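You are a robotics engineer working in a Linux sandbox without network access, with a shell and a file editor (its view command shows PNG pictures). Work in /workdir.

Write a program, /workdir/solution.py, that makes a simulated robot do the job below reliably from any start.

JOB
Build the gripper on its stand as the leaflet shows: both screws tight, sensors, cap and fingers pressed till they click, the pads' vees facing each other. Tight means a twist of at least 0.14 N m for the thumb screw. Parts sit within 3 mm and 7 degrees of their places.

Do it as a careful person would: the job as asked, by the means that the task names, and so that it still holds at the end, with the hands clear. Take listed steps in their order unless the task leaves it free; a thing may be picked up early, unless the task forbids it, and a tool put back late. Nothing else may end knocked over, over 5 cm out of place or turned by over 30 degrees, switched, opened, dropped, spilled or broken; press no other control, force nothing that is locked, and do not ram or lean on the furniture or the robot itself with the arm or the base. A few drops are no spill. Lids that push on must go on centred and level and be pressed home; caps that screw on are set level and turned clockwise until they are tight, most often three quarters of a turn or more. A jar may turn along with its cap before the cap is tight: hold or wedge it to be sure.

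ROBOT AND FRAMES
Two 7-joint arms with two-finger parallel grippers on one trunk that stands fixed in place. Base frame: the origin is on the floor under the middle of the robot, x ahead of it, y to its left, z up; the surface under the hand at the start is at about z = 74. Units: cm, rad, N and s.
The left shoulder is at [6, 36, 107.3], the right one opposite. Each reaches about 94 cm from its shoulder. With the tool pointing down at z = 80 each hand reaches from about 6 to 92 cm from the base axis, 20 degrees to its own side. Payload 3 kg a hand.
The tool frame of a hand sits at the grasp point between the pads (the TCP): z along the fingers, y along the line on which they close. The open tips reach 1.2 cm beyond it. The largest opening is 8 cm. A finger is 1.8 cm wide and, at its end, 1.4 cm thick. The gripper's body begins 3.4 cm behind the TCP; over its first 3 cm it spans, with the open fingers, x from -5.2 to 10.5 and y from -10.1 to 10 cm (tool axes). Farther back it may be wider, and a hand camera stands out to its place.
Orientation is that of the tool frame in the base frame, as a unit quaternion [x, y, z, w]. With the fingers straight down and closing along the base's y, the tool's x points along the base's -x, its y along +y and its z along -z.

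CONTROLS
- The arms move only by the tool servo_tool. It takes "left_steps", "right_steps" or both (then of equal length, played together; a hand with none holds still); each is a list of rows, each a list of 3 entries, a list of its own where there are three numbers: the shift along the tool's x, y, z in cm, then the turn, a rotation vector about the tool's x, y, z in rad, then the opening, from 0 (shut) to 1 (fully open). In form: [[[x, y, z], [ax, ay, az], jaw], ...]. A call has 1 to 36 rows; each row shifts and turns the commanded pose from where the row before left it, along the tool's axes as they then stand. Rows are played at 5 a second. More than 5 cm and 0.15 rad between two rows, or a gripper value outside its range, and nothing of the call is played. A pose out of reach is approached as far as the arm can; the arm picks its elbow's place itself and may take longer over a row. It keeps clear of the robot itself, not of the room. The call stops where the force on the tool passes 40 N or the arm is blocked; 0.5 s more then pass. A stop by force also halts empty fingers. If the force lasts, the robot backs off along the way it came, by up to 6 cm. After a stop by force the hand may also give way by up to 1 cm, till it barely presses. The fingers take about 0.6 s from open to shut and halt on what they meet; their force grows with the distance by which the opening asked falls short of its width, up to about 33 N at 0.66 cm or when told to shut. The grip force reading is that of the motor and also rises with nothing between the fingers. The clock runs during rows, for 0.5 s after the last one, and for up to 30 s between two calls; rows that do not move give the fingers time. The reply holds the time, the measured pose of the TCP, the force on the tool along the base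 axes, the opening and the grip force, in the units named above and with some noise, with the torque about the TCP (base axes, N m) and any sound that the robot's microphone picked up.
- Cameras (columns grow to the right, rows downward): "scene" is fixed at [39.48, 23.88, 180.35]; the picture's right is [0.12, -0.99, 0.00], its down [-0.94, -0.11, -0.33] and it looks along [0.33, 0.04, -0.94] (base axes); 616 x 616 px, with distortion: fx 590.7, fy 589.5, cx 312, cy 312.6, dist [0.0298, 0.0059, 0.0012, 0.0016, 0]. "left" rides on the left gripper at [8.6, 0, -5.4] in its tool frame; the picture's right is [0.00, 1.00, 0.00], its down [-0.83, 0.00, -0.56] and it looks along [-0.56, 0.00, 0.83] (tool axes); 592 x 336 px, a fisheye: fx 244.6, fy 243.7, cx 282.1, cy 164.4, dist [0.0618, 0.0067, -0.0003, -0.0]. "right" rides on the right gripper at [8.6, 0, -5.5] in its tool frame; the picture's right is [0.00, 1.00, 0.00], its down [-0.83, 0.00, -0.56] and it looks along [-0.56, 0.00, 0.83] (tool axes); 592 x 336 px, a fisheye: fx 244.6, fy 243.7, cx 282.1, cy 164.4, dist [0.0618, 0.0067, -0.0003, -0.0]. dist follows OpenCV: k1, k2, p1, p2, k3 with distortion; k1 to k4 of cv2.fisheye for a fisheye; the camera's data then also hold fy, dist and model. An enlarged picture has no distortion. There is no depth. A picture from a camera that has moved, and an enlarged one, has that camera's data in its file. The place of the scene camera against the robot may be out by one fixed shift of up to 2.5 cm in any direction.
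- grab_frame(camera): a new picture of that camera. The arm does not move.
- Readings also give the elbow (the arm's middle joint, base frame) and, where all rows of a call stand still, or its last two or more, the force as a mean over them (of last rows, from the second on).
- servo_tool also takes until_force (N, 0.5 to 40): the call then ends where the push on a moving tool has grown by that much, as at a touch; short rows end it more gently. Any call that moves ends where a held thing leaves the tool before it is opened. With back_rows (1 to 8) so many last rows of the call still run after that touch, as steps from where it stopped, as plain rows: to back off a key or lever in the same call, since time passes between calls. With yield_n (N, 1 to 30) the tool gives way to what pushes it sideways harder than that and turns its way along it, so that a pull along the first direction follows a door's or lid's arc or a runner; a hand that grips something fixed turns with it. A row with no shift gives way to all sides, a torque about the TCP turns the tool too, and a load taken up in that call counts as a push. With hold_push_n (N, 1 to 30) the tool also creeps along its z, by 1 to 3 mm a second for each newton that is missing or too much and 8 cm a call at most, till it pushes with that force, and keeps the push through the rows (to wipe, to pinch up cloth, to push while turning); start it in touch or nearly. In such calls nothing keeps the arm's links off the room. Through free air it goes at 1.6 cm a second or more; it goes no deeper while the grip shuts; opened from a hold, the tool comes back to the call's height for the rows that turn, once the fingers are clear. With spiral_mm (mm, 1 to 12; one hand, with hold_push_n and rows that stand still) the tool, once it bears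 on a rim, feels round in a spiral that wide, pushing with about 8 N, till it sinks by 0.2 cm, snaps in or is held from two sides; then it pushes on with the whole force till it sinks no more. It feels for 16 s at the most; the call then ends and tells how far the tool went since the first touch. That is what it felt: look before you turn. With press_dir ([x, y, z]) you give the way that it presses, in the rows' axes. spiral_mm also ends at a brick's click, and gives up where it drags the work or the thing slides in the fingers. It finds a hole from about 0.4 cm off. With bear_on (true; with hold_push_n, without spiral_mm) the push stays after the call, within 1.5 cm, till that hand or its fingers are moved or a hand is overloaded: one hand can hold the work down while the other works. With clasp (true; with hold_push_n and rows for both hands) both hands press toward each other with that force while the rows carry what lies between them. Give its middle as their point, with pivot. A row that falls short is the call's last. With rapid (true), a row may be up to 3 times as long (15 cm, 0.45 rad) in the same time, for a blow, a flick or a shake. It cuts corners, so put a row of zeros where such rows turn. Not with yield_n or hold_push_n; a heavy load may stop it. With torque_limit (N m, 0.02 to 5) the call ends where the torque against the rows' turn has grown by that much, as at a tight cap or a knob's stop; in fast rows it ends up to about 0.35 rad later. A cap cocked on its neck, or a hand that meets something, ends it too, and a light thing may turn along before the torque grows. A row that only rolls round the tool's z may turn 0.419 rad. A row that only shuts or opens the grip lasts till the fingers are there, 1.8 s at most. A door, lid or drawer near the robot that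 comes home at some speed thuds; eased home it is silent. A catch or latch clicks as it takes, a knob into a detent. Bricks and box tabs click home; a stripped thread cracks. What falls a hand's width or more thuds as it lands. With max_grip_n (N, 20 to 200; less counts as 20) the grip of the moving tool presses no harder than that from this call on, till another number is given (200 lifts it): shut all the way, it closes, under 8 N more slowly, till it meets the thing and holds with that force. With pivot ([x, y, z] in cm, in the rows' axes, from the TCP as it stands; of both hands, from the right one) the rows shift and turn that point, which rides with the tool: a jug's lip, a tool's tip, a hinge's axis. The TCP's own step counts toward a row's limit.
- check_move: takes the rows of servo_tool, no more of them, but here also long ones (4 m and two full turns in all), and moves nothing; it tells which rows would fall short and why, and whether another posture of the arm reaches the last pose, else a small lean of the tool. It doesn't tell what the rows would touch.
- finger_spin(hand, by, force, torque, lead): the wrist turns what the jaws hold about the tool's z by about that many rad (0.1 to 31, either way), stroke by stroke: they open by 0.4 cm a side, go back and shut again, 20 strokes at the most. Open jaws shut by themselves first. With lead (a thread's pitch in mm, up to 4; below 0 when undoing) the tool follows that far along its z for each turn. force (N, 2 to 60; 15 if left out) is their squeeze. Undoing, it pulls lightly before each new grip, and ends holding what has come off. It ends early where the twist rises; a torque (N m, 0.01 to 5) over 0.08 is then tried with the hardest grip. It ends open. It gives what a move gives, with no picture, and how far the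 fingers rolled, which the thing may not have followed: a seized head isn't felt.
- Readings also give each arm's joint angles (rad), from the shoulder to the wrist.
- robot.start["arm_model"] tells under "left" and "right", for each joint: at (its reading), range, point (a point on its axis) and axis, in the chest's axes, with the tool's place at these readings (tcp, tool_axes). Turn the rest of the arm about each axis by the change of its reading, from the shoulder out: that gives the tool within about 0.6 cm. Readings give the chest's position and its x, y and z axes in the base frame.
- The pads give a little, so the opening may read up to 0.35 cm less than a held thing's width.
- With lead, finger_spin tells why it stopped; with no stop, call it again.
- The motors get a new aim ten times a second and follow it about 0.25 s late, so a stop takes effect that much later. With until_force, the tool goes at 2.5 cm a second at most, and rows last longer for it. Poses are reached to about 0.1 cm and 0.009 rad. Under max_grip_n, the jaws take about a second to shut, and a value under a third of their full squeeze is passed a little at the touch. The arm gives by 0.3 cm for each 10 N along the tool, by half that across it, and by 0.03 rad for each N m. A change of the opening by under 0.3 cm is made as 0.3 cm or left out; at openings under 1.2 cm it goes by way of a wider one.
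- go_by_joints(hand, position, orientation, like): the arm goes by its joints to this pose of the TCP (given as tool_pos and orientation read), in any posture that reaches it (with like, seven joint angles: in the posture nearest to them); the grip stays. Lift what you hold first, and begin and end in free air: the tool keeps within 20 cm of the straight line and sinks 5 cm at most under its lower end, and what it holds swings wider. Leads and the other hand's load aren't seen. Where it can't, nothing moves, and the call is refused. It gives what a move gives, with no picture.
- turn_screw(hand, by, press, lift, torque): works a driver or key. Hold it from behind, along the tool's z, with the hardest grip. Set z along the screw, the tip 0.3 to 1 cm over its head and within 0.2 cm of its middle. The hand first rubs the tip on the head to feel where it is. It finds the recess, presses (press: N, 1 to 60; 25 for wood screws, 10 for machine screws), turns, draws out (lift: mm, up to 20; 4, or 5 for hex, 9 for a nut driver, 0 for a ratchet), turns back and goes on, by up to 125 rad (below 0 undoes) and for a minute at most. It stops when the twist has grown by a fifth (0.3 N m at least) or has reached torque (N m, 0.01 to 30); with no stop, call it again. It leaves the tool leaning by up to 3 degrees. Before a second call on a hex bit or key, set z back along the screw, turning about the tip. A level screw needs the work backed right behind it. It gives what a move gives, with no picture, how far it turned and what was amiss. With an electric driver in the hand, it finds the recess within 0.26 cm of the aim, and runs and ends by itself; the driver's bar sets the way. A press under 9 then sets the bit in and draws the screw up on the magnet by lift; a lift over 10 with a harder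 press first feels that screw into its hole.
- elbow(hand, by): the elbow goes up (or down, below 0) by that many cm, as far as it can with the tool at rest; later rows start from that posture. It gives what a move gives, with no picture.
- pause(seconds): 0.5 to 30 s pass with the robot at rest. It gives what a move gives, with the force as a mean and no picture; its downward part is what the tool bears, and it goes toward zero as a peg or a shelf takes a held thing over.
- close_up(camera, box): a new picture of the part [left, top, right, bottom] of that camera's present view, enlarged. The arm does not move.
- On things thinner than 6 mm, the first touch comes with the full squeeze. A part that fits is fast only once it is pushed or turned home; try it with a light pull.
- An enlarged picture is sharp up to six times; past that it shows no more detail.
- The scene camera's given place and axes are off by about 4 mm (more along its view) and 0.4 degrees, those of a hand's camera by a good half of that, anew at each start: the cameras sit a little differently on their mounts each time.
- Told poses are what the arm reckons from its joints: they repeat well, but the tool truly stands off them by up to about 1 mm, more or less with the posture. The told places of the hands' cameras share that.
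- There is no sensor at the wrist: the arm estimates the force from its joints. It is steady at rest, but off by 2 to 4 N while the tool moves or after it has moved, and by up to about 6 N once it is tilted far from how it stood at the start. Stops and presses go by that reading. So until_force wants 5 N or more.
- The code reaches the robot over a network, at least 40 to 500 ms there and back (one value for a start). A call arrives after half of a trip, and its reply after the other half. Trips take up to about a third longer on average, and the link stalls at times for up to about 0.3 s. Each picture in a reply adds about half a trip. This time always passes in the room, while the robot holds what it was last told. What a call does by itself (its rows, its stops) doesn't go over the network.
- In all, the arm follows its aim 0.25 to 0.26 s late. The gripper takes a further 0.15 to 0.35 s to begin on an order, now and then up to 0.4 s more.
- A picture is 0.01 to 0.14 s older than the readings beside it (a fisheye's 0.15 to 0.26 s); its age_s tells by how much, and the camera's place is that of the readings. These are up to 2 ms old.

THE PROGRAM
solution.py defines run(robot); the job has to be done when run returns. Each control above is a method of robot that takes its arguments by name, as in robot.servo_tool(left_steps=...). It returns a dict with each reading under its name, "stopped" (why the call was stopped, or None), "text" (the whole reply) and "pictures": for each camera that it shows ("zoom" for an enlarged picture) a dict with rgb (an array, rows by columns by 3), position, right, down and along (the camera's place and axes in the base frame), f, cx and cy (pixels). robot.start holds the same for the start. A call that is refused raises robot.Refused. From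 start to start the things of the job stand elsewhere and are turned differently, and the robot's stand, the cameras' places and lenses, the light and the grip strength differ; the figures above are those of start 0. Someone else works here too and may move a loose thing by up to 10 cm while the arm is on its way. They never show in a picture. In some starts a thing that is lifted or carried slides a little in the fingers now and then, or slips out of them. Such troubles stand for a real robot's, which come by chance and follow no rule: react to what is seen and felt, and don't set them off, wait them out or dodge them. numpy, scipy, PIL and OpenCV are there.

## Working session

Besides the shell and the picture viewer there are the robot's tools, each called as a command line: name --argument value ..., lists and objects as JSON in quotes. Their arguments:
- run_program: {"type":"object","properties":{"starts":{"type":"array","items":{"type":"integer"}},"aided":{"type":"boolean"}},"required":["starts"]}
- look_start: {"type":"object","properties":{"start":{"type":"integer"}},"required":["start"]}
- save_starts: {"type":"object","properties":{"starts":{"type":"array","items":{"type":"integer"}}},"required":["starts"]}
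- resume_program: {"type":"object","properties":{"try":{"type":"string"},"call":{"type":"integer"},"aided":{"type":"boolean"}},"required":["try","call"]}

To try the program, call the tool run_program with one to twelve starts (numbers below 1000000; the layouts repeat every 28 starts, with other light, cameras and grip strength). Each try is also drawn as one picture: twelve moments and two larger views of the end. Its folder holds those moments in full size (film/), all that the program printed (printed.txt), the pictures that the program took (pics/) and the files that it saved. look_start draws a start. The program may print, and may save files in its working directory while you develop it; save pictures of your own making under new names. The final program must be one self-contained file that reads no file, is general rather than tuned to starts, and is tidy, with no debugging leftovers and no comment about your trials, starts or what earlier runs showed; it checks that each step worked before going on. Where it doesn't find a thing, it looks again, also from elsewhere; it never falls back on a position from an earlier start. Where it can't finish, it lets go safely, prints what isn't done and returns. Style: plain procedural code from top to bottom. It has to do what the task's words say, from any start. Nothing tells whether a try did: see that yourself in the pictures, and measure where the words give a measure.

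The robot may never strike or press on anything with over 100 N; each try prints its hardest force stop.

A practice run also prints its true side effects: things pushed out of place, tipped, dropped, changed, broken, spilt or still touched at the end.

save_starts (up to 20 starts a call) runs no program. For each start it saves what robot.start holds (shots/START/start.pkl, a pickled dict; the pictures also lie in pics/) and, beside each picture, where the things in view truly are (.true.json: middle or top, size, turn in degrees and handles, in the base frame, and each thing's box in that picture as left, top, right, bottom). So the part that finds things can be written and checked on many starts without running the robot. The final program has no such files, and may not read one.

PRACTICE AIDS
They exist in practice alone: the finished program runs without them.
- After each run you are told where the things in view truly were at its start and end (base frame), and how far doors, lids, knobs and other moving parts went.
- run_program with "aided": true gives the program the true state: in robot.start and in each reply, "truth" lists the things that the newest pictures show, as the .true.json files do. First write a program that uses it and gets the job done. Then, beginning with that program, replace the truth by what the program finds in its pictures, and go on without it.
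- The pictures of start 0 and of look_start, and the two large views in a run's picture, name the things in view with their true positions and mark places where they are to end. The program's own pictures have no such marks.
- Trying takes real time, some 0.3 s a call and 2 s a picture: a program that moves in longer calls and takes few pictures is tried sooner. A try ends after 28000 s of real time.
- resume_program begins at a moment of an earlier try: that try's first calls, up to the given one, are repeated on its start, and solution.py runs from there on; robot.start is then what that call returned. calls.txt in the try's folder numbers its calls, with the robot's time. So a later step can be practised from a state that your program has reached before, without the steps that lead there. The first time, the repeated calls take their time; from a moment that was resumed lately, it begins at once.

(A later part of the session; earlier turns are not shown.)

```bash
cd /workdir; cat src/10_geom.py src/20_parts.py
```

```text
import re
from functools import lru_cache

import cv2
import numpy as np
from scipy import ndimage
from scipy.spatial import cKDTree
from scipy.spatial.transform import Rotation

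# ------------------------------------------------------------------ frames
# Poses are 4x4 matrices, lengths are in cm.

X, Y, Z = np.eye(3)
inv = np.linalg.inv


def frame(pos=(0, 0, 0), rot=None):
    pose = np.eye(4)
    pose[:3, 3] = pos
    if rot is not None:
        pose[:3, :3] = rot
    return pose


def shift(x=0.0, y=0.0, z=0.0):
    return frame((x, y, z))


def turn(axis, degrees):
    return frame(rot=Rotation.from_rotvec(np.radians(degrees) * np.asarray(axis, float)).as_matrix())


def twist(values):
    """Pose from a shift and a rotation vector."""
    return frame(values[:3], cv2.Rodrigues(np.array(values[3:6], float))[0])


def rotvec(pose):
    return Rotation.from_matrix(pose[:3, :3]).as_rotvec()


def apply(pose, points):
    return np.asarray(points, float) @ pose[:3, :3].T + pose[:3, 3]


def unit(v):
    return v / np.maximum(np.linalg.norm(v, axis=-1, keepdims=True), 1e-9)


def angle_between(a, b):
    return np.degrees(np.arccos(np.clip(unit(a) @ unit(b), -1, 1)))


def heading(v):
    return np.degrees(np.arctan2(v[1], v[0]))


def wrap(degrees):
    return (degrees + 180) % 360 - 180


def ramp(values, low, high):
    return np.clip((values - low) / (high - low), 0, 1)


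def about(point, motion):
    """The same motion, centred on a point."""
    return frame(point) @ motion @ frame(-np.asarray(point))


def raised(pose, height):
    return shift(z=height) @ pose


def lean(pose):
    """Degrees by which the fingers of a hand point away from straight down."""
    return angle_between(pose[:3, 2], -Z)


# ------------------------------------------------------------------ shapes
# A shape is a set of convex solids, with points sampled along its edges and over its faces.


def rect(dx, dy, z, x=0.0, y=0.0):
    return np.array([[x + sx * dx / 2, y + sy * dy / 2, z] for sx, sy in ((-1, -1), (1, -1), (1, 1), (-1, 1))])


def circle(radius, z, x=0.0, y=0.0):
    a = np.linspace(0, 2 * np.pi, 36, endpoint=False)
    return np.c_[x + radius * np.cos(a), y + radius * np.sin(a), np.full(36, z)]


def box(colour, dx, dy, z0, z1, x=0.0, y=0.0):
    return colour, [rect(dx, dy, z0, x, y), rect(dx, dy, z1, x, y)]


def rod(colour, radius, z0, z1, below=0.0, above=0.0, x=0.0, y=0.0):
    """Cylinder with optional chamfers."""
    profile = [(radius - below, z0)] * bool(below) + [(radius, z0 + below), (radius, z1 - above)]
    profile += [(radius - above, z1)] * bool(above)
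    return colour, [circle(r, z, x, y) for r, z in profile]


def edge_samples(a, b, left, right, step):
    """Rows of point, tangent, the normals of the two faces that meet there and the length (in steps) it stands for."""
    n = int(np.ceil(np.linalg.norm(b - a) / step))
    s = (np.arange(n)[:, None] + 0.5) / n
    return np.c_[a + s * (b - a), np.tile(np.r_[unit(b - a), left, right, np.linalg.norm(b - a) / n / step], (n, 1))]


def inside(planes, points, margin=0.0):
    return (points @ planes[:, :3].T - planes[:, 3] < margin).all(1)


def skin_samples(rings, step):
    """Points all over the faces of a convex solid."""
    rings = rings[:, ::3] if rings.shape[1] > 12 else rings
    count = int(np.linalg.norm(rings - np.roll(rings, 1, 1), axis=2).max() / step) + 1
    rings = np.concatenate([rings + (np.roll(rings, -1, 1) - rings) * k / count for k in range(count)], 1)
    rings = [rings[0] * 0 + rings[0].mean(0), *rings, rings[-1] * 0 + rings[-1].mean(0)]
    points = np.vstack([np.linspace(a, b, int(np.linalg.norm(b - a, axis=1).max() / step) + 2).reshape(-1, 3)
                        for a, b in zip(rings, rings[1:])])
    points = points[np.argsort(-np.linalg.norm(points - points.mean(0), axis=1))]
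    return points[np.unique(np.round(points / step), axis=0, return_index=True)[1]]


def make_shape(lofts, rims=(), step=0.137):
    """lofts: (colour, rings from the bottom up); rims: (outline, normal) of holes and marks on a face."""
    solids, edges = [], []
    for colour, rings in lofts:
        rings = np.array(rings, float)
        levels, n = rings.shape[:2]
        sides = unit(np.cross(np.roll(rings, -1, 1)[:-1] - rings[:-1], rings[1:] - rings[:-1]))
        normals = np.concatenate([np.tile(-Z, (1, n, 1)), sides, np.tile(Z, (1, n, 1))])
        planes = np.c_[sides.reshape(-1, 3), (sides * rings[:-1]).sum(2).ravel()]
        planes = np.vstack([planes, np.r_[-Z, -rings[0, 0, 2]], np.r_[Z, rings[-1, 0, 2]]])
        solids.append({"colour": colour, "planes": planes, "corners": rings.reshape(-1, 3),
                       "skin": skin_samples(rings, 2.5 * step)})
        for k in range(levels):
            for i in range(n):
                edges.append(edge_samples(rings[k, i], rings[k, (i + 1) % n], normals[k, i], normals[k + 1, i], step))
                if k + 1 < levels:
                    edges.append(edge_samples(rings[k, i], rings[k + 1, i], sides[k, i - 1], sides[k, i], step))
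    edges = np.vstack(edges)
    seam = np.zeros(len(edges), bool)
    for solid in solids:
        p, a, b = edges[:, :3], 0.02 * edges[:, 6:9], 0.02 * edges[:, 9:12]
        across = inside(solid["planes"], p + a - b, -0.005) | inside(solid["planes"], p - a + b, -0.005)
        seam |= across & ~inside(solid["planes"], p + a + b)
    edges = edges[~seam]
    sharp = (edges[:, 6:9] * edges[:, 9:12]).sum(1) < 0.9
    marks = [edge_samples(a, b, normal, normal, step) for rim, normal in rims for a, b in zip(rim, np.roll(rim, -1, 0))]
    drawn = np.arange(len(edges) + sum(map(len, marks))) >= len(edges)
    edges = np.vstack([edges] + marks)
    corners = np.vstack([solid["corners"] for solid in solids])
    middle = (corners.min(0) + corners.max(0)) / 2
    return {"solids": solids, "edges": edges, "sharp": np.r_[sharp, drawn[drawn]], "drawn": drawn,
            "corners": corners, "skin": np.vstack([solid["skin"] for solid in solids]), "middle": middle,
            "size": np.ptp(corners, axis=0), "radius": np.linalg.norm(corners - middle, axis=1).max()}


def line_shape(lines, normal, count):
    """A shape of bare lines that are seen from the side of the normal."""
    edges = np.vstack([edge_samples(a, b, normal, normal, np.linalg.norm(b - a) / (count - 0.1)) for a, b in lines])
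    return {"solids": [], "edges": edges, "sharp": np.ones(len(edges), bool), "drawn": np.zeros(len(edges), bool),
            "middle": np.zeros(3), "radius": 0}


def ray_entry(planes, eye, points, shrink=0.0):
    """Share of the way from eye to each point at which a convex solid is entered (inf if it is missed)."""
    slope = (points - eye) @ planes[:, :3].T
    room = planes[:, 3] - shrink - planes[:, :3] @ eye
    with np.errstate(divide="ignore", invalid="ignore"):
        t = room / slope
    enter = np.where(slope < 0, t, -np.inf).max(1)
    leave = np.where(slope >= 0, t, np.inf).min(1)
    return np.where((enter < leave) & (leave > 0), enter, np.inf)


def hidden(shape, pose, eye, points):
    """Which points (base frame) the shape hides from the eye."""
    result = np.zeros(len(points), bool)
    middle, rays = apply(pose, shape["middle"]) - eye, unit(points - eye)
    near = np.linalg.norm(np.cross(rays, middle), axis=1) < shape["radius"]
    if near.any():
        back = inv(pose)
        for solid in shape["solids"]:
            result[near] |= ray_entry(solid["planes"], apply(back, eye), apply(back, points[near]), 0.02) < 1
    return result


def visible_edges(shape, pose, eye, others=()):
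    """Indices of the edge samples seen from eye, and which of them lie on an outline."""
    edges = shape["edges"]
    view = unit(apply(inv(pose), eye) - edges[:, :3])
    a, b = (view * edges[:, 6:9]).sum(1), (view * edges[:, 9:12]).sum(1)
    outline = (a > 0) != (b > 0)
    index = np.nonzero(outline | (shape["sharp"] & (np.minimum(a, b) > 0.12)))[0]
    for other, place in [(shape, pose), *others]:
        index = index[~hidden(other, place, eye, apply(pose, edges[index, :3]))]
    return index, outline[index]


# ------------------------------------------------------------------ pictures
# A view holds a picture without distortion: pose (of the camera), f, centre and rgb.


def project(view, points):
    local = apply(inv(view["pose"]), points)
    return view["f"] * local[..., :2] / np.maximum(local[..., 2:], 1e-3) + view["centre"]


def back_project(view, pixels, height):
    pixels = np.asarray(pixels, float)
    rays = np.concatenate([(pixels - view["centre"]) / view["f"], np.ones(pixels.shape[:-1] + (1,))], -1)
    rays, eye = rays @ view["pose"][:3, :3].T, view["pose"][:3, 3]
    return eye + rays * (height - eye[2]) / np.minimum(rays[..., 2:], -1e-3)


def sample(image, pixels):
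    pixels = np.asarray(pixels, np.float32)
    return cv2.remap(image, pixels[..., 0], pixels[..., 1], cv2.INTER_LINEAR, borderMode=cv2.BORDER_REPLICATE)


def in_picture(view, pixels, border=3):
    height, width = view["rgb"].shape[:2]
    return ((pixels > border) & (pixels < [width - 1 - border, height - 1 - border])).all(-1)


def make_view(picture):
    axes = np.c_[picture["right"], picture["down"], picture["along"]]
    rgb = np.asarray(picture["rgb"], np.float32)
    return {"pose": frame(picture["position"], Rotation.from_matrix(axes).as_matrix()), "f": picture["f"],
            "centre": np.array([picture["cx"], picture["cy"]]) - 0.5, "rgb": rgb,
            "tone": cv2.GaussianBlur(np.sqrt(rgb + 4) * 16, (0, 0), 0.9)}


def match_edges(view, shape, pose, reach, others=()):
    """For each visible edge sample, the best edge of the picture within reach (pixels) across it."""
    index, outline = visible_edges(shape, pose, view["pose"][:3, 3], others)
    pixels, along = edge_pixels(view, shape["edges"][index], pose)
    keep = in_picture(view, pixels, reach / 2 + 3)
    index, outline, pixels, along = index[keep], outline[keep], pixels[keep], along[keep]
    across = np.c_[-along[:, 1], along[:, 0]]
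    match = {"index": index, "across": across, "found": pixels, "weights": np.zeros(len(index))}
    if not len(index):
        return match
    steps = np.arange(-np.ceil(reach) - 2, np.ceil(reach) + 3)
    line = pixels[:, None] + steps[None, :, None] * across[:, None]
    strips = [sample(view["tone"], line + s * along[:, None]) for s in (-2.0, 0.0, 2.0)]
    profile = sum(strips) / 3
    slope = np.linalg.norm(profile[:, 2:] - profile[:, :-2], axis=2) / 2
    lengthwise = np.linalg.norm(strips[2] - strips[0], axis=2)[:, 2:-2] / 4
    before, peak, after, steps = slope[:, :-2], slope[:, 1:-1], slope[:, 2:], steps[2:-2]
    clear = np.maximum(peak - 1.5 * lengthwise, 0) * ((peak >= before) & (peak > after))
    best = np.argmax(np.sqrt(np.minimum(clear, 20)) * np.exp(-0.7 * (steps / reach) ** 2), 1)
    before, peak, after, clear = (a[np.arange(len(best)), best] for a in (before, peak, after, clear))
    offset = steps[best] + np.clip(0.5 * (after - before) / np.maximum(2 * peak - before - after, 1e-6), -0.5, 0.5)
    weights = ramp(clear, 0.8, 5.8) * np.where(outline, 1.0, 0.6) * shape["edges"][index, 12]
    match.update(found=pixels + offset[:, None] * across, weights=weights)
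    return match


def edge_errors(view, shape, pose, match):
    pixels = project(view, apply(pose, shape["edges"][match["index"], :3]))
    return ((pixels - match["found"]) * match["across"]).sum(1)


def robust_solve(errors, weights, values, prior, scale, rounds=5):
    """Gauss-Newton steps on errors(values) in pixels, with outliers faded and a prior spread round zero."""
    base = errors(values)
    slopes = np.stack([(errors(values + 1e-5 * e) - base) / 1e-5 for e in np.eye(len(values))], 1)
    step = np.zeros(len(values))
    for k in range(rounds):
        w = weights / (1 + ((base + slopes @ step) / (scale * (1 + 2 * 0.4 ** k))) ** 2) ** 2 / (4 + scale ** 2)
        step = -np.linalg.solve(slopes.T @ (slopes * w[:, None]) + np.diag(prior ** -2.0),
                                slopes.T @ (w * base) + values / prior ** 2)
    return values + step


def edge_support(view, shape, pose, others=(), blur=1.0):
    """Share of the shape's edges that the picture bears out (its holes count extra), and how many are in view."""
    index, outline = visible_edges(shape, pose, view["pose"][:3, 3], others)
    pixels, along = edge_pixels(view, shape["edges"][index], pose)
    weights = np.where(outline, 1.0, 0.5) * shape["edges"][index, 12] * in_picture(view, pixels)
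    if not weights.any():
        return 0.0, 0.0
    agree = agreement(sample(edge_flow(view, blur), pixels[None]), along)[0]
    return np.clip(agree, -0.3, 1) * (1 + 0.5 * shape["drawn"][index]) @ weights / weights.sum(), weights.sum()


def edge_pixels(view, edges, pose):
    pixels = project(view, apply(pose, edges[:, :3]))
    return pixels, unit(project(view, apply(pose, edges[:, :3] + 0.01 * edges[:, 3:6])) - pixels)


def agreement(flow, along):
    return flow[..., 0] * (along[:, 1] ** 2 - along[:, 0] ** 2) - flow[..., 1] * 2 * along[:, 0] * along[:, 1]


def fit_pose(views, shape, pose, spread, reaches, others=(), axes=None):
    """Lay a shape's edges on the pictures; spread tells how far it may shift (cm) and turn (rad) along the axes."""
    pivot = frame(apply(pose, shape["middle"]), axes)
    local, values = inv(pivot) @ pose, np.zeros(6)
    for reach in reaches:
        matches = [match_edges(view, shape, pivot @ twist(values) @ local, reach, view["hand"] + list(others))
                   for view in views]

        def errors(v):
            moved = pivot @ twist(v) @ local
            return np.concatenate([edge_errors(view, shape, moved, m) for view, m in zip(views, matches)])

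        weights = np.concatenate([m["weights"] for m in matches])
        values = robust_solve(errors, weights, values, np.array(spread, float), reach / 3)
    return pivot @ twist(values) @ local


def slide_search(view, flow, shape, pose, offsets):
    """How well the edges of a flow picture follow the shape's, for each of the shifts (base frame)."""
    index, outline = visible_edges(shape, pose, view["pose"][:3, 3])
    stride = len(index) // 130 + 1
    edges, weights = shape["edges"][index[::stride]], (np.where(outline, 1.0, 0.5) * shape["edges"][index, 12])[::stride]
    if not len(edges):
        return np.zeros(len(offsets))
    back = inv(view["pose"])
    local = apply(back @ pose, edges[:, :3]).astype(np.float32) + (offsets @ back[:3, :3].T).astype(np.float32)[:, None]
    depth = np.maximum(local[..., 2], 1e-3) / np.float32(view["f"])
    columns, rows = (local[..., k] / depth + np.float32(view["centre"][k]) for k in (0, 1))
    found = cv2.remap(flow, columns, rows, cv2.INTER_LINEAR)
    return agreement(found, edge_pixels(view, edges, pose)[1].astype(np.float32)) @ weights / weights.sum()


def edge_flow(view, blur):
    """Edge direction at each pixel as a vector at twice the gradient's angle, of length 1 on a clear edge."""
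    if ("flow", blur) not in view:
        dx, dy = (cv2.Sobel(view["tone"], cv2.CV_32F, a, 1 - a) / 8 for a in (1, 0))
        flow = cv2.GaussianBlur(np.dstack([(dx * dx - dy * dy).sum(2), 2 * (dx * dy).sum(2)]), (0, 0), blur)
        view["flow", blur] = flow / (np.linalg.norm(flow, axis=2, keepdims=True) + 12 / blur)
    return view["flow", blur]


def grid(*axes):
    return np.stack(np.meshgrid(*axes, indexing="ij"), -1).reshape(-1, len(axes)).astype(float)


# ------------------------------------------------------------------ the parts
# Each has its origin in the middle of its foot, and z up as it sits in the gripper.

CORNERS = [(sx * 4.2, sy * 2.05) for sx in (-1, 1) for sy in (-1, 1)]
SHAPES = {
    "stand": make_shape([box("orange", 12.98, 7.57, 0, 3.0)]
                        + [rod("metal", 0.4, 3.0, 3.9, above=0.12, x=x) for x in (-3, 3)]
                        + [box("orange", 2.2, 2.4, 0, 0.3, x) for x in (-7.6, 7.6)], step=0.237),
    "rack": make_shape([box("black", 25, 3.2, 0, 2.6)] + [box("black", 2.2, 2.4, 0, 0.3, x) for x in (-13.6, 13.6)],
                       step=0.237),
    "rest": make_shape([box("black", 0.8, 4.35, 0, 1.1, x) for x in (-1.15, 1.15)]
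                       + [box("black", 2.2, 2.4, 0, 0.3, x) for x in (-2.65, 2.65)]),
    "leaflet": make_shape([("white", [rect(42.5, 24, 0, y=12), rect(42.5, 0.4, 26.3, y=15.4)])], step=0.437),
    "housing": make_shape([box("grey", 11, 5.6, 0, 3.4)]
                          + [box("grey", 11, 1.5, 3.4, 4.8, y=y) for y in (-2.05, 2.05)]
                          + [box("grey", 0.5, 2.6, 3.4, 4.8, x=x) for x in (-5.25, 5.25)],
                          [(circle(0.43, 4.8, x, y), Z) for x, y in CORNERS], 0.187),
    "piston": make_shape([rod("metal", 1.0, 0, 0.8), rod("metal", 0.5, 0.8, 3.58, above=0.1)]),
    "bush": make_shape([rod("brass", 1.18, 0, 1.0)], [(circle(0.63, 1.0), Z), (circle(0.63, 0), -Z)]),
    "wedge": make_shape([("red", [rect(3.2, 2.4, 0), rect(2.0, 2.4, 1.3)])], [(circle(0.53, 1.3), Z)]),
    "jaw": make_shape([("black", [rect(3.03, 2.46, 0, -0.385), rect(3.66, 2.46, 1.35, -0.07)]),
                       box("black", 1.45, 1.41, 1.35, 2.05), box("metal", 1.0, 1.0, 2.05, 3.3)]),
    "cover": make_shape([box("metal", 11, 5.6, 0, 0.5)],
                        [(rim, normal) for z, normal in ((0.5, Z), (0, -Z))
                         for rim in [circle(0.48, z, x, y) for x, y in CORNERS]
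                         + [circle(0.56, z), rect(2.25, 1.7, z, -2.8), rect(2.25, 1.7, z, 2.8)]], 0.187),
    "screw": make_shape([rod("metal", 0.39, 0, 1.2, below=0.1), rod("metal", 0.66, 1.2, 2.75),
                         rod("metal", 0.91, 2.75, 3.9)]),
    "cap": make_shape([rod("green", 0.54, 0, 0.4), rod("green", 0.8, 0.4, 1.58, above=0.1)]),
    "sensor": make_shape([rod("metal", 0.4, 0, 2.02, below=0.1), rod("yellow", 0.64, 2.02, 3.8, above=0.1)]),
    "finger": make_shape([box("blue", 1.98, 1.98, 0, 1.82), ("blue", [rect(1.89, 1.89, 1.82), rect(1.58, 1.58, 4.6)]),
                          box("blue", 0.87, 0.87, 4.6, 5.9)], [(rect(1.1, 1.1, 0), -Z)]),
    "pad": make_shape([("coral", [[[-0.8, 0, z], [0.64, 0, z], [1.24, 1.1, z], [-0.8, 1.1, z]] for z in (0, 1.78)]),
                       ("coral", [[[-0.8, -1.1, z], [1.24, -1.1, z], [0.64, 0, z], [-0.8, 0, z]] for z in (0, 1.78)])],
                      [(rect(0.98, 0.98, 0), -Z)]),
}

# How often a shape repeats itself in a turn about its z, and the ways in which it can lie (the usual one first).
REPEATS = {"stand": 2, "rack": 2, "rest": 2, "leaflet": 1, "housing": 2, "piston": 24, "bush": 24, "wedge": 2, "jaw": 1,
           "cover": 2, "screw": 24, "cap": 24, "sensor": 24, "finger": 4, "pad": 1}
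LIES = {"housing": [(X, 0), (X, 90), (X, 180), (Y, 90)], "piston": [(X, 0), (Y, 100.5)], "bush": [(X, 0), (Y, 90)],
        "wedge": [(X, 0), (X, 90), (X, 180), (Y, 115)], "jaw": [(X, 0), (X, 90), (X, -90), (Y, -90), (Y, 115)],
        "screw": [(Y, 80), (Y, 180)], "cap": [(X, 0), (Y, 90), (Y, 180)], "sensor": [(Y, 90), (Y, 180)],
        "finger": [(Y, 93), (X, 0)], "pad": [(X, 0), (X, 90), (X, -90), (Y, 90), (Y, -90), (X, 180)]}

# Parts that look much the same when turned over about this axis.
TWINS = {"jaw": Z, "pad": X}
# The steps of the leaflet: the kind of part, what it goes into, and its seat in the frame of that.
STEPS = {"housing": ("housing", "stand", shift(z=3)), "piston": ("piston", "housing", shift(z=1.0)),
         "bush": ("bush", "piston", shift(z=1.4)), "wedge": ("wedge", "piston", shift(z=2.4)),
         "first jaw": ("jaw", "housing", shift(-2.85, 0, 3.4)),
         "second jaw": ("jaw", "housing", shift(2.85, 0, 3.4) @ turn(Z, 180)),
         "cover": ("cover", "housing", shift(z=4.8)),
         "first screw": ("screw", "cover", shift(-4.2, -2.05, -0.7)),
         "second screw": ("screw", "cover", shift(4.2, 2.05, -0.7)), "cap": ("cap", "cover", shift(z=0.1)),
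         "first sensor": ("sensor", "cover", shift(-4.2, 2.05, -1.52)),
         "second sensor": ("sensor", "cover", shift(4.2, -2.05, -1.52)),
         "first finger": ("finger", "first jaw", shift(z=2.05)), "second finger": ("finger", "second jaw", shift(z=2.05)),
         "first pad": ("pad", "first finger", shift(z=4.6)), "second pad": ("pad", "second finger", shift(z=4.6))}
# How far above its place a part may stand before it is pressed or screwed home.
RISES = {"screw": (0.7, 0.35, 0), "cap": (0.2, 0), "sensor": (0.2, 0), "finger": (0.1,)}


def lying(kind, way):
    """Pose of a part at rest on the plane z = 0, with its middle over the origin."""
    shape, pose = SHAPES[kind], turn(*way)
    middle = apply(pose, shape["middle"])
    return shift(-middle[0], -middle[1], -apply(pose, shape["corners"])[:, 2].min()) @ pose


def middle_of(thing):
    return apply(thing["pose"], thing["shape"]["middle"])
```

```bash
cd /workdir; cat src/30_motion.py src/40_camera.py
```

```text
# ------------------------------------------------------------------ the arms

HANDS = ("left", "right")
SIDE = {"left": 1, "right": -1}
DOWN = frame(rot=np.diag([-1.0, 1.0, -1.0]))
UPPER_ARM, FOREARM, WRIST_OFFSET, HAND_LENGTH = 32.66, 39.28, 8.8, 21.04
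PLAIN_POSTURE = [-0.2, -0.3, -0.1, 2.6, 0.0, 0.9, -0.3]
TIP = 1.15  # the fingertips lie this far beyond the TCP
TABLE = 74.0
world = {"things": [], "built": {}, "fast": set(), "step": None, "busy": "left", "bad holds": [], "mirages": [],
         "surveys": 0}
arms = {hand: {"held": None, "tangled": False} for hand in HANDS}


class Setback(Exception):
    """A step did not work out."""


def call(name, **arguments):
    """Use a control and keep the readings that it gives. A click tells that the part being mounted is home."""
    try:
        reply = getattr(world["robot"], name)(**arguments)
    except world["robot"].Refused as refusal:
        raise Setback("%s was refused (%s)" % (name, refusal))
    keep_readings(reply)
    if re.search("^heard.*(snap|click)", reply["text"], re.MULTILINE):
        world["fast"].add(world["step"])
    return reply


def keep_readings(reply):
    for hand, arm in arms.items():
        if hand + "_tool_pos" in reply:
            arm["pose"] = frame(reply[hand + "_tool_pos"], Rotation.from_quat(reply[hand + "_orientation"]).as_matrix())
            arm["force"] = np.array(reply[hand + "_ft_force"])
            arm["width"] = reply[hand + "_gripper_width"]
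            arm["joints"] = np.array(reply[hand + "_joint angles"])


def tool_pose(pos, yaw, pitch=0.0):
    """Fingers down; at yaw 0 the camera is on the robot's side, and a positive pitch raises it."""
    return frame(pos) @ turn(Z, yaw) @ DOWN @ turn(Y, pitch)


def posture(hand, pose):
    """Wrist, last joint's angle (degrees) and a measure of ease (below 0: not to be used) with the elbow up."""
    shoulder, axis = arms[hand]["shoulder"], pose[:3, 2]
    flange = pose[:3, 3] - HAND_LENGTH * axis
    outward = forearm = unit((flange - shoulder) * [1, 1, 0])
    for _ in range(3):
        out = unit(forearm - forearm @ axis * axis)
        wrist = flange - WRIST_OFFSET * out
        span = np.linalg.norm(wrist - shoulder)
        ahead = (wrist - shoulder) / span
        dip = np.arccos(min((FOREARM ** 2 + span ** 2 - UPPER_ARM ** 2) / (2 * FOREARM * span), 1)) + 0.21
        forearm = np.cos(dip) * ahead + np.sin(dip) * unit(ahead * ahead[2] - Z)
    last = wrap(SIDE[hand] * np.degrees(np.arctan2(-out @ pose[:3, 1], -out @ pose[:3, 0])) + 45) - 45
    ease = min((UPPER_ARM + FOREARM - 0.25 - span) / 2, (span - 25) / 5, (last + 200) / 12, (110 - last) / 12,
               (angle_between(forearm, axis) - 16) / 14, (78 - angle_between(out, outward)) / 12)
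    return wrist, last, ease


@lru_cache(None)
def hand_shape(width, whole=True):
    """The hand in its tool frame, with room to spare round all but the fingers; or only what its camera sees."""
    lofts = []
    for s in (-1, 1):
        lofts.append(box("black", 1.76, 1.43, -0.65, TIP, y=s * (width / 2 + 0.715)))
        lofts.append(("grey", [rect(2.1, 1.2, -2.1, y=s * (width / 2 + 2.0)),
                               rect(1.8, 0.8, -0.65, y=s * (width / 2 + 1.2))]))
        lofts.append(box("grey", 2.1, 2.3, -3.4, -2.1, y=s * (width / 2 + 1.55)))
    if whole:
        lofts += [("grey", [rect(5.4, 21.2, -6), rect(4.2, 21.0, -3.1)]), box("grey", 6.4, 21.2, -11, -6),
                  box("black", 3.5, 4.0, -11, -5.1, x=-3.85), box("black", 5.2, 4.2, -9, -3.9, x=9.1),
                  box("black", 8.0, 4.2, -11, -6.5, x=6), box("grey", 11, 11, -27, -10.4)]
    else:
        lofts.append(box("grey", 3.2, 21, -8, -3.4))
    shape = make_shape(lofts, step=5)
    shape["planes"] = np.array([solid["planes"] for solid in shape["solids"]])
    return shape


def obstacles(without=()):
    """Points all over the things on the table."""
    return np.vstack([np.zeros((1, 3))] + [apply(thing["pose"], thing["shape"]["skin"]) for thing in world["things"]
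                                           if not any(thing is other for other in without)])


def clearance(hand, pose, width, points, load=None, floor=None):
    """Least gap (up to 3 cm) from the hand, and from a load (shape, pose in the tool frame), to points and table."""
    shape, wrist = hand_shape(round(width, 1)), posture(hand, pose)[0]
    gaps = [3.0, apply(pose, shape["corners"])[:, 2].min() - (floor or TABLE), wrist[2] - 8 - TABLE,
            np.sqrt(((points - wrist) ** 2).sum(1).min()) - 8]
    local = apply(inv(pose), points)
    local = local[(np.abs(local - shape["middle"]) < shape["size"] / 2 + 3).all(1)]
    if len(local):
        planes = shape["planes"].reshape(-1, 4)
        gaps.append((planes[:, :3] @ local.T - planes[:, 3:]).reshape(-1, 6, len(local)).max(1).min())
    if load:
        part, place = load[0], pose @ load[1]
        gaps.append((np.abs(apply(inv(place), points) - part["middle"]) - part["size"] / 2).max(1).min())
        gaps.append(apply(place, part["corners"])[:, 2].min() - TABLE)
    return min(gaps)


def rows_through(start, poses, opening, step=4.0, swing=0.14):
    rows = []
    for goal in poses:
        change = rotvec(inv(start) @ goal)
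        way = goal[:3, 3] - start[:3, 3]
        n = int(max(1, np.ceil(np.linalg.norm(way) / step), np.ceil(np.linalg.norm(change) / swing)))
        for k in range(n):
            axes = start[:3, :3] @ Rotation.from_rotvec(change * k / n).as_matrix()
            rows.append([(axes.T @ way / n).tolist(), (change / n).tolist(), float(np.clip(opening / 8, 0, 1))])
        start = goal
    return rows


def move(hand, poses, opening=None, step=4.0, rest=0, **options):
    """Move through the poses; returns the last reply."""
    arm = arms[hand]
    if opening is not None:
        arm["opening"] = opening
    rows = rows_through(arm["aim"], poses + poses[-1:] * rest, arm["opening"], step)
    for k in range(0, len(rows), 36):
        reply = call("servo_tool", **{hand + "_steps": rows[k:k + 36]}, **options)
        if reply["stopped"]:
            break
    off = inv(poses[-1]) @ arm["pose"]
    arrived = np.linalg.norm(off[:3, 3]) < 0.6 and np.linalg.norm(rotvec(off)) < 0.05
    arm["aim"] = poses[-1] if arrived and not reply["stopped"] and "hold_push_n" not in options else arm["pose"]
    if arm["held"] and (arm["width"] < arm["held_width"] / 2 or "left the tool" in (reply["stopped"] or "")):
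        thing, arm["held"] = arm["held"], None
        forget(thing)
        raise Setback("the %s slipped out of the fingers" % thing["kind"])
    return reply


def grip(hand, opening, rest=0, **options):
    return move(hand, [arms[hand]["aim"]], opening, rest=rest, **options)


def coordinates(hand, pose, last):
    """Position, tilt vector and yaw of a pose, the yaw unwound to suit the last joint's angle."""
    tilt = unit(np.cross(-Z, pose[:3, 2])) * np.radians(lean(pose))
    yaw = heading(-Rotation.from_rotvec(-tilt).apply(pose[:3, 0]))
    expected = SIDE[hand] * last + heading(pose[:3, 3] - arms[hand]["shoulder"])
    return np.r_[pose[:3, 3], tilt[:2], expected + wrap(yaw - expected)]


def path_through(stations):
    poses = []
    for a, b in zip(stations, stations[1:]):
        swing = np.linalg.norm(b[3:5] - a[3:5]) + np.radians(abs(b[5] - a[5]))
        count = int(np.ceil(max(np.linalg.norm(b[:3] - a[:3]) / 3.5, swing / 0.13) - 1e-3))
        for c in np.linspace(a, b, count + 1)[1:]:
            poses.append(twist(np.r_[c[:5], 0]) @ tool_pose((0, 0, 0), c[5]))
    return poses


def routes(shoulder, start, end):
    """Up, across and down: the lowest ways first, then upright and nearer to the robot, then detours at random."""
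    chance = np.random.default_rng(0)
    for k, (back, height) in enumerate([(0, 0), (0, 8), (0, 12), (0, 16), (8, 12), (8, 20), (0, 22), (18, 20)] * 25):
        tops = [np.r_[c[:2], max(c[2], TABLE + height), c[3:]] for c in (start, end)]
        turns = [np.r_[c[:3] - back * unit((c[:3] - shoulder) * [1, 1, 0]), 0, 0, c[5]] for c in tops] * bool(back)
        if k > 7:
            turns = [c + chance.normal([0, 0, 3, 0, 0, 0], [5, 5, 3, 0.25, 0.25, 20]) for c in turns or tops]
        yield [start, tops[0], *turns, tops[1], end]


def find_path(hand, goal, width):
    """A free way to the goal; it may only be tight near its ends."""
    arm = arms[hand]
    held = arm["held"]
    points, load = obstacles([held]), held and (held["shape"], arm["in_hand"])
    start = coordinates(hand, arm["aim"], np.degrees(arm["joints"][6]))
    end = coordinates(hand, goal, posture(hand, goal)[1])
    ends = [(pose[:3, 3], clearance(hand, pose, width, points, load) - 0.1) for pose in (arm["aim"], goal)]
    least_ease = min(0, posture(hand, arm["aim"])[2], posture(hand, goal)[2])

    def need(pose):
        return min(1.2, *[gap + 0.5 * max(np.linalg.norm(pose[:3, 3] - place) - 5, 0) for place, gap in ends])

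    for slack in (0.1, 0.6):
        for stations in routes(arm["shoulder"], start, end):
            poses = path_through(stations)
            if all(posture(hand, pose)[2] > least_ease - slack for pose in poses) and all(
                    clearance(hand, pose, width, points, load) > need(pose) for pose in poses):
                return poses + [goal]
    raise Setback("no free way for the %s hand" % hand)


def travel(hand, goal, opening=None):
    """Go to a pose through free air."""
    arm = arms[hand]
    if np.abs(goal - arm["aim"]).max() < 1e-6 and opening in (None, arm["opening"]):
        return
    width = arm["width"] if opening is None else max(opening, arm["width"])
    reply = move(hand, find_path(hand, goal, width), opening, 2.0 if arm["held"] else 4.0, rest=1)
    if not reply["stopped"] and arm["aim"] is not goal and np.linalg.norm(arm["pose"][:3, 3] - goal[:3, 3]) < 3:
        reply = move(hand, [goal], rest=2)
    if arm["aim"] is not goal:
        arm["tangled"] = not reply["stopped"]
        raise Setback("the %s hand %s" % (hand, "met something" if reply["stopped"] else "fell short"))


def tangled(hand):
    return arms[hand]["tangled"] or np.abs(arms[hand]["joints"][[0, 2]]).max() > 1.6


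def park(hand):
    """Bring the hand to its side, and a tangled arm into a plain posture by its joints."""
    arm = arms[hand]
    place = tool_pose(arm["shoulder"] * [1, 1, 0] + [38, SIDE[hand] * 14, TABLE + 28], 0)
    if np.linalg.norm(arm["pose"][:3, 3] - place[:3, 3]) > 2:
        try:
            travel(hand, place)
        except Setback:
            move(hand, [raised(arm["aim"], max(TABLE + 26 - arm["aim"][2, 3], 1))], step=1, until_force=10)
            if arm["pose"][2, 3] < TABLE + 20:
                raise
            arm["tangled"] = True
    if tangled(hand):
        dbg("untangle", hand, np.degrees(arm["joints"]).round())  #dbg
        call("go_by_joints", hand=hand, position=place[:3, 3].tolist(), like=PLAIN_POSTURE,
             orientation=Rotation.from_matrix(place[:3, :3]).as_quat().tolist())
        arm.update(aim=arm["pose"], tangled=False)


def take_turn(hand):
    """Get the other hand out of the way."""
    park(HANDS[1 - HANDS.index(hand)])
    if tangled(hand):
        park(hand)
    world["busy"] = hand


# ------------------------------------------------------------------ the hand cameras

CAMERA = frame((8.6, 0, -5.45), np.array([[0, -0.829, -0.559], [1, 0, 0], [0, -0.559, 0.829]]))
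FINGER_LINES = np.array([
    [[0.88, 0.935, -0.554], [0.88, 0.933, 0.6]], [[0.88, 1.424, -0.554], [0.88, 1.417, 0.6]],
    [[0.695, 0.25, 1.01], [0.695, 1.3, 1.01]], [[-0.88, 0.15, -0.654], [-0.88, 0.75, -0.654]],
    [[0.91, 1.571, -0.754], [0.98, 2.405, -2.1]], [[-0.88, 0.806, -0.754], [-1.044, 1.518, -1.9]],
    [[-0.7, 0.835, -0.654], [0.6, 0.835, -0.654]], [[0.88, 1.0, -0.654], [0.88, 1.35, -0.654]],
    [[0.88, 0.15, -0.654], [0.88, 0.8, -0.654]]])
BODY_LINE = np.array([[1.424, -3, -3.533], [1.424, 3, -3.533]])


def picture(hand, box):
    """An enlarged view, with the camera's place corrected."""
    arm = arms[hand]
    view = make_view(call("close_up", camera=hand, box=[int(v) for v in box])["pictures"]["zoom"])
    view["pose"] = view["pose"] @ arm["mount"]
    view["hand"] = [(hand_shape(round(arm["width"], 1), False), arm["pose"])]
    view["camera"], view["table"] = hand, arm.get("table")
    return view


def picture_of(hand, point, radius):
    """An enlarged view of a ball round a point."""
    lens = arms[hand]["lens"]
    ray = apply(inv(arms[hand]["pose"] @ CAMERA), point)
    off = np.arctan2(np.hypot(ray[0], ray[1]), ray[2])
    middle = np.array([lens["cx"], lens["cy"]]) + lens["f"] * off * (1 + 0.06 * off ** 2) * unit(ray[:2])
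    limits = np.array(lens["rgb"].shape[1::-1])
    half = np.clip(lens["f"] * np.arctan(radius / np.linalg.norm(ray)), 50, limits[1] / 2)
    middle = np.clip(middle, half, limits - half)
    return picture(hand, np.r_[middle - half, middle + half])


def finger_marks(width):
    lines = [line * [1, s, 1] + [0, s * width / 2, 0] for line in FINGER_LINES for s in (-1, 1)]
    return line_shape(lines + [BODY_LINE], X, 12)


def calibrate(hand):
    """Find how the camera really sits on its mount from where it sees the fingers."""
    arm = arms[hand]
    arm["mount"], shots = np.eye(4), []
    for width, boxes in ((2, [(205, 185, 355, 335)]), (8, [(105, 205, 235, 335), (335, 205, 465, 335)])):
        grip(hand, width, rest=3)
        for box in boxes:
            view = picture(hand, box)
            shots.append((dict(view, pose=inv(arm["pose"]) @ view["pose"]), finger_marks(width)))
    told, still = shots[0][0]["pose"], np.eye(4)
    offsets = grid(np.arange(-0.7, 0.71, 0.05), np.arange(-0.7, 0.71, 0.05), np.arange(-1.4, 1.41, 0.1))
    scores = sum(slide_search(view, edge_flow(view, 3), marks, still, -offsets @ told[:3, :3].T)
                 for view, marks in shots)
    values = np.r_[offsets[np.argmax(scores)], 0, 0, 0]

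    def seen(v):
        return [(dict(view, pose=told @ twist(v)), marks, still) for view, marks in shots]

    for reach in (8, 6, 4, 3, 3):
        matches = [match_edges(*shot, reach) for shot in seen(values)]
        values = robust_solve(lambda v: np.concatenate([edge_errors(*s, m) for s, m in zip(seen(v), matches)]),
                              np.concatenate([m["weights"] for m in matches]), values,
                              np.array([0.2, 0.2, 0.4, 0.003, 0.003, 0.003]), reach / 3)
    arm["mount"] = twist(values)
    return np.mean([edge_support(*shot)[0] for shot in seen(values)])


def viewpoint(hand, point, distance, yaw, pitch):
    """Pose from which the point lies in the middle of the picture's part that the fingers leave free."""
    pose = tool_pose((0, 0, 0), yaw, pitch)
    return frame(point - apply(pose @ CAMERA, distance * np.array([0, -0.2, 0.98]))) @ pose
```

```bash
cd /workdir; cat src/50_find.py
```

```text
# ------------------------------------------------------------------ finding things

HUES = {"orange": (-55, 14), "coral": (-29, 14), "red": (-5, 12), "brass": (-76, 16), "yellow": (-80, 16),
        "green": (-143, 30), "blue": (123, 30)}
MAIN_COLOUR = {"stand": "orange", "rack": "black", "rest": "black", "bush": "brass", "wedge": "red", "jaw": "black",
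               "cap": "green", "sensor": "yellow", "finger": "blue", "pad": "coral"}


def table_colour(view):
    """The commonest colour of the view, which is the table's in a view from high above."""
    return np.median(view["rgb"][100:-100:4, 100:-100:4].reshape(-1, 3), 0)


def colour_map(view, colour):
    """How well each pixel suits the colour, from 0 to 1."""
    if colour not in view:
        log = np.log((cv2.GaussianBlur(view["rgb"], (0, 0), 1.0) + 8) / (view["table"] + 8)).astype(np.float32)
        red, blue, light = log[..., 0] - log[..., 1] + 0.04, log[..., 2] - log[..., 1] - 0.11, log.mean(2)
        strength = np.hypot(red, blue)
        if colour in HUES:
            hue, room = HUES[colour]
            off = np.abs(wrap(np.degrees(np.arctan2(blue, red)) - hue))
            view[colour] = ramp(strength, 0.25, 0.45) * ramp(off, 1.5 * room, 0.75 * room)
        elif colour == "black":
            view[colour] = ramp(strength, 0.5, 0.3) * ramp(light, -0.3, -0.8)
        else:
            view[colour] = ramp(strength, 0.45, 0.25) * ramp(light, -1.7, -1.2)
    return view[colour]


def placed(things):
    return [(thing["shape"], thing["pose"]) for thing in things]


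def uncovered(view, others, border=3):
    """1 where neither the hand nor a known thing is in the picture."""
    mask = np.ones(view["rgb"].shape[:2], np.float32)
    for shape, pose in view["hand"] + others:
        for solid in shape["solids"]:
            corners = apply(pose, solid["corners"])
            if apply(inv(view["pose"]), corners)[:, 2].min() > 1:
                cv2.fillConvexPoly(mask, cv2.convexHull(np.round(project(view, corners)).astype(np.int32)), 0)
    return cv2.erode(mask, np.ones((2 * border + 1,) * 2))


def colour_support(view, shape, pose, others):
    """Share of the shape's visible bulk that has the right colour."""
    suits, counts = [], []
    for solid in shape["solids"]:
        stride = len(solid["skin"]) // 60 + 1
        points = apply(pose, solid["skin"][::stride])
        points = points + 0.15 * (points.mean(0) - points)
        points = points[in_picture(view, project(view, points))]
        for other in others + [(dict(shape, solids=[s for s in shape["solids"] if s is not solid]), pose)]:
            points = points[~hidden(*other, view["pose"][:3, 3], points)]
        if len(points):
            suits.append(sample(colour_map(view, solid["colour"]), project(view, points)[None]).mean())
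            counts.append(len(points) * stride)
    return np.average(suits, weights=counts) if suits else 0.0


def likeness(views, shape, pose, others):
    """How well the pictures bear out a shape at a pose, by its edges and its colours (0 to 1)."""
    total = weight = 0
    for view in views:
        hiding = view["hand"] + others
        own = fit_pose([view], shape, pose, (0.1, 0.1, 0.01, 0.001, 0.001, 0.003), (4, 3), others)
        support, length = edge_support(view, shape, own, hiding)
        total += length * support * np.sqrt(colour_support(view, shape, own, hiding))
        weight += length
    whole = shape["edges"][visible_edges(shape, pose, views[0]["pose"][:3, 3])[0], 12].sum()
    return total / max(weight, 0.3 * whole)


def scale_at(view, point):
    """Pixels per cm."""
    return view["f"] / max(apply(inv(view["pose"]), point)[2], 1)


def views_of(views, point, border=10):
    """The views that show the point, the one that has it nearest to its middle first."""
    showing = [view for view in views if in_picture(view, project(view, point), border)]
    return sorted(showing, key=lambda view: np.linalg.norm(project(view, point) - len(view["rgb"]) / 2))


def likely_spots(kind, views, area, count):
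    """Places within the area (low corner, high corner) where the pictures hint at a thing of this kind."""
    shape, colour = SHAPES[kind], MAIN_COLOUR.get(kind)
    xs, ys = (np.arange(low, high, 0.4) for low, high in zip(*area))
    points = np.c_[grid(xs, ys), np.full(len(xs) * len(ys), TABLE + min(shape["size"]) * 0.7)]
    hints, seen = np.zeros((2, len(xs), len(ys)))
    for view in views:
        hint = colour_map(view, colour or "metal") * view["open"]
        if not colour:
            hint = hint * np.linalg.norm(edge_flow(view, 1.0), axis=2)
        pixels = project(view, points).reshape(len(xs), len(ys), 2)
        hints += sample(cv2.blur(hint.astype(np.float32), (5, 5)), pixels) * in_picture(view, pixels)
        seen += in_picture(view, pixels)
    spread = min(shape["radius"], 4) / 0.4
    hints = ndimage.gaussian_filter(hints / np.maximum(seen, 1), 0.5 * spread)
    spots = []
    floor = 0.15 * hints.max() + 1e-3
    while len(spots) < count and hints.max() > floor:
        i, j = np.unravel_index(np.argmax(hints), hints.shape)
        spots.append(np.array([xs[i], ys[j], TABLE]))
        hints[np.hypot(xs[:, None] - xs[i], ys - ys[j]) < max(shape["radius"] * 0.8, 2.2)] = 0
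    return spots


def pose_guesses(kind, views, spot, ways):
    """Poses round a spot, for each way of lying and each turn the best one, with their scores."""
    shape, guesses = SHAPES[kind], []
    step = 0.12 + 0.025 * shape["radius"]
    reach = np.arange(-9, 10) * step if shape["radius"] < 3 else np.arange(-15, 16) * step
    offsets = grid(reach, reach, [0])
    views = views_of(views, spot)[:2]
    flows = [edge_flow(view, min(round(0.6 * step * scale_at(view, spot) + 0.5), 6)) * view["open"][..., None]
             for view in views]
    for way in ways if views else []:
        span = 360 / REPEATS[kind] if way[1] % 180 == 0 else 360
        for yaw in np.arange(0, span, np.degrees(2.2 * step / shape["radius"])):
            pose = frame(spot) @ turn(Z, yaw) @ lying(kind, way)
            scores = np.mean([slide_search(view, flow, shape, pose, offsets) for view, flow in zip(views, flows)], 0)
            guesses.append((scores.max(), frame(offsets[np.argmax(scores)]) @ pose))
    return sorted(guesses, key=lambda guess: -guess[0])


ON_TABLE = (0.5, 0.5, 0.05, 0.01, 0.01, 0.2)
PROPPED = (0.5, 0.5, 0.5, 0.15, 0.15, 0.2)


def overlap(shape, pose, others, margin):
    """Share of a shape's skin that lies within the margin of the other things."""
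    points = apply(pose, shape["skin"][::3])
    return np.any([np.zeros(len(points), bool)] + [inside(solid["planes"], apply(inv(place), points), margin)
                                                   for other, place in others for solid in other["solids"]], 0).mean()


def settle(kind, views, pose, others):
    """Fit a guess to the pictures: flat on the table, or else propped up on something. Gives likeness and pose."""
    shape = SHAPES[kind]
    middle = apply(pose, shape["middle"])
    views = views_of(views, middle, -5 * shape["radius"])[:3]
    if not views:
        return 0, pose
    others = [(s, p) for s, p in others if np.linalg.norm(apply(p, s["middle"]) - middle) < s["radius"] + 14]
    first = max((0.25 + 0.04 * shape["radius"]) * scale_at(views[0], middle), 4)
    reaches = (first, 0.6 * first + 1, 0.3 * first + 2, 3)
    fits = [fit_pose(views, shape, pose, ON_TABLE, reaches, others)]
    if kind in TWINS:
        twin = fits[0] @ about(shape["middle"], turn(TWINS[kind], 180))
        fits = sorted(fits + [fit_pose(views, shape, twin, ON_TABLE, reaches, others)], key=lambda fit: -fit[2, 2])
    if kind == "cover":
        fits += [fit_pose(views, shape, raised(pose, 1) @ turn(Y, tilt), PROPPED, reaches[:1] + reaches, others)
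                 for tilt in (-10, 0, 10)]
    elif kind in LIES and overlap(shape, fits[0], others, 0.2):
        fits.append(fit_pose(views, shape, fits[0], PROPPED, reaches[:1] + reaches, others))
    finds = [(likeness(views, shape, fit, others) - 0.03 * (abs(fit[2, 2] - fits[0][2, 2]) > 1e-3), fit) for fit in fits
             if apply(fit, shape["corners"])[:, 2].min() > TABLE - 0.3 and overlap(shape, fit, others, -0.2) < 0.25]
    return max(finds, key=lambda find: find[0], default=(0, pose))


def search(kind, views, others, area, ways, spots=8):
    """Likenesses and poses of what could be a thing of this kind, the best first."""
    shape = SHAPES[kind]
    for view in views:
        view["open"] = uncovered(view, others)
    guesses = [pose_guesses(kind, views, spot, ways) for spot in likely_spots(kind, views, area, spots)]
    guesses = sorted([group for group in guesses if group], key=lambda group: -group[0][0])
    finds = []
    for group in guesses:
        known = any(score > 0.5 and np.linalg.norm(apply(pose - group[0][1], shape["middle"])) < 1 for score, pose in finds)
        if group[0][0] > 0.55 * guesses[0][0][0] and not known:
            finds.append(max((settle(kind, views, pose, others) for _, pose in group[:2 + len(ways)]),
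                             key=lambda find: find[0]))
    mirages = [place for other, place in world["mirages"] if other == kind]
    finds = [(score - 0.1 * sum(np.linalg.norm(apply(pose, shape["middle"]) - place) < 1.5 for place in mirages), pose)
             for score, pose in finds]
    return sorted(finds, key=lambda find: -find[0])


def find_leaflet(views, stand):
    """The leaflet stands somewhere behind the stand and faces the robot."""
    face = SHAPES["leaflet"]["corners"][[0, 1, 5, 4]]
    shape, guesses = line_shape(zip(face, np.roll(face, -1, 0)), Z - Y, 40), []
    flows = [edge_flow(view, 2) * uncovered(view, [])[..., None] for view in views]
    offsets = grid(np.arange(-12, 12, 0.5), np.arange(-30, 30, 0.7), [0])
    for yaw in np.arange(-126, -54, 1.5):
        pose = frame(stand[:3, 3] + 18 * X) @ turn(Z, yaw)
        scores = sum(slide_search(view, flow, shape, pose, offsets) for view, flow in zip(views, flows))
        guesses.append((scores.max(), frame(offsets[np.argmax(scores)]) @ pose))
    return fit_pose(views, shape, max(guesses, key=lambda guess: guess[0])[1], (2, 2, 0.05, 0.01, 0.01, 0.1), (8, 5, 3))


def find_front_edge(views):
    """The x of the table's near edge."""
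    line, xs = line_shape([np.array([[0, -25, 0], [0, 35, 0]])], Z, 120), np.arange(40, 62, 0.1)
    scores = sum(slide_search(view, edge_flow(view, 1.5), line, shift(50, 0, TABLE), grid(xs - 50, [0], [0]))
                 for view in views)
    return xs[np.argmax(scores)]


COUNTS = {"finger": 2, "wedge": 1, "pad": 2, "sensor": 2, "bush": 1, "housing": 1, "cover": 1, "rest": 1, "jaw": 2,
          "screw": 2, "piston": 1, "cap": 1}
SURE = {"stand": 0.5, "rack": 0.35, "housing": 0.55, "cover": 0.55, "screw": 0.36, "piston": 0.5}


def add_thing(kind, pose, loose=True):
    thing = {"kind": kind, "shape": SHAPES[kind], "pose": pose, "loose": loose}
    world["things"].append(thing)
    return thing


def forget(thing):
    world["things"] = [other for other in world["things"] if other is not thing]
    world["built"] = {step: other for step, other in world["built"].items() if other is not thing}


def things_of(kind):
    return [thing for thing in world["things"] if thing["kind"] == kind]


def discover(kind, views, area, count, ways=1):
    """Add up to count things of a kind that are not known yet; gives those that it found."""
    found, shape = [], SHAPES[kind]
    for score, pose in search(kind, views, placed(world["things"]), area, LIES.get(kind, [(X, 0)])[:ways]):
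        if len(found) < count and score > SURE.get(kind, 0.45) and overlap(shape, pose, placed(found), 0) < 0.1:
            found.append(add_thing(kind, pose, kind in HOLDS))
    return found


def find_cap(views, rack):
    """The cap stands in one of the rack's holes."""
    shape, others = SHAPES["cap"], placed([rack])
    poses = [rack["pose"] @ shift(x, 0, 2.2) for x in (-10, -5, 0, 5, 10)]
    finds = [(likeness(views_of(views, pose[:3, 3])[:2], shape, pose, others), pose)
             for pose in poses if views_of(views, pose[:3, 3])]
    score, pose = max(finds, key=lambda find: find[0], default=(0, None))
    if score > 0.3:
        add_thing("cap", pose)


def find_missing(views, area, ways=1):
    """Look in the pictures for the things not known yet, lying in one of their first so many ways."""
    area = np.maximum(area[0], world["area"][0]), np.minimum(area[1], world["area"][1])
    if not things_of("rack"):
        discover("rack", views, area, 1)
    if things_of("rack") and not things_of("cap"):
        find_cap(views, things_of("rack")[0])
    for kind, count in COUNTS.items():
        if len(things_of(kind)) < count:
            discover(kind, views, area, count - len(things_of(kind)), ways)
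```

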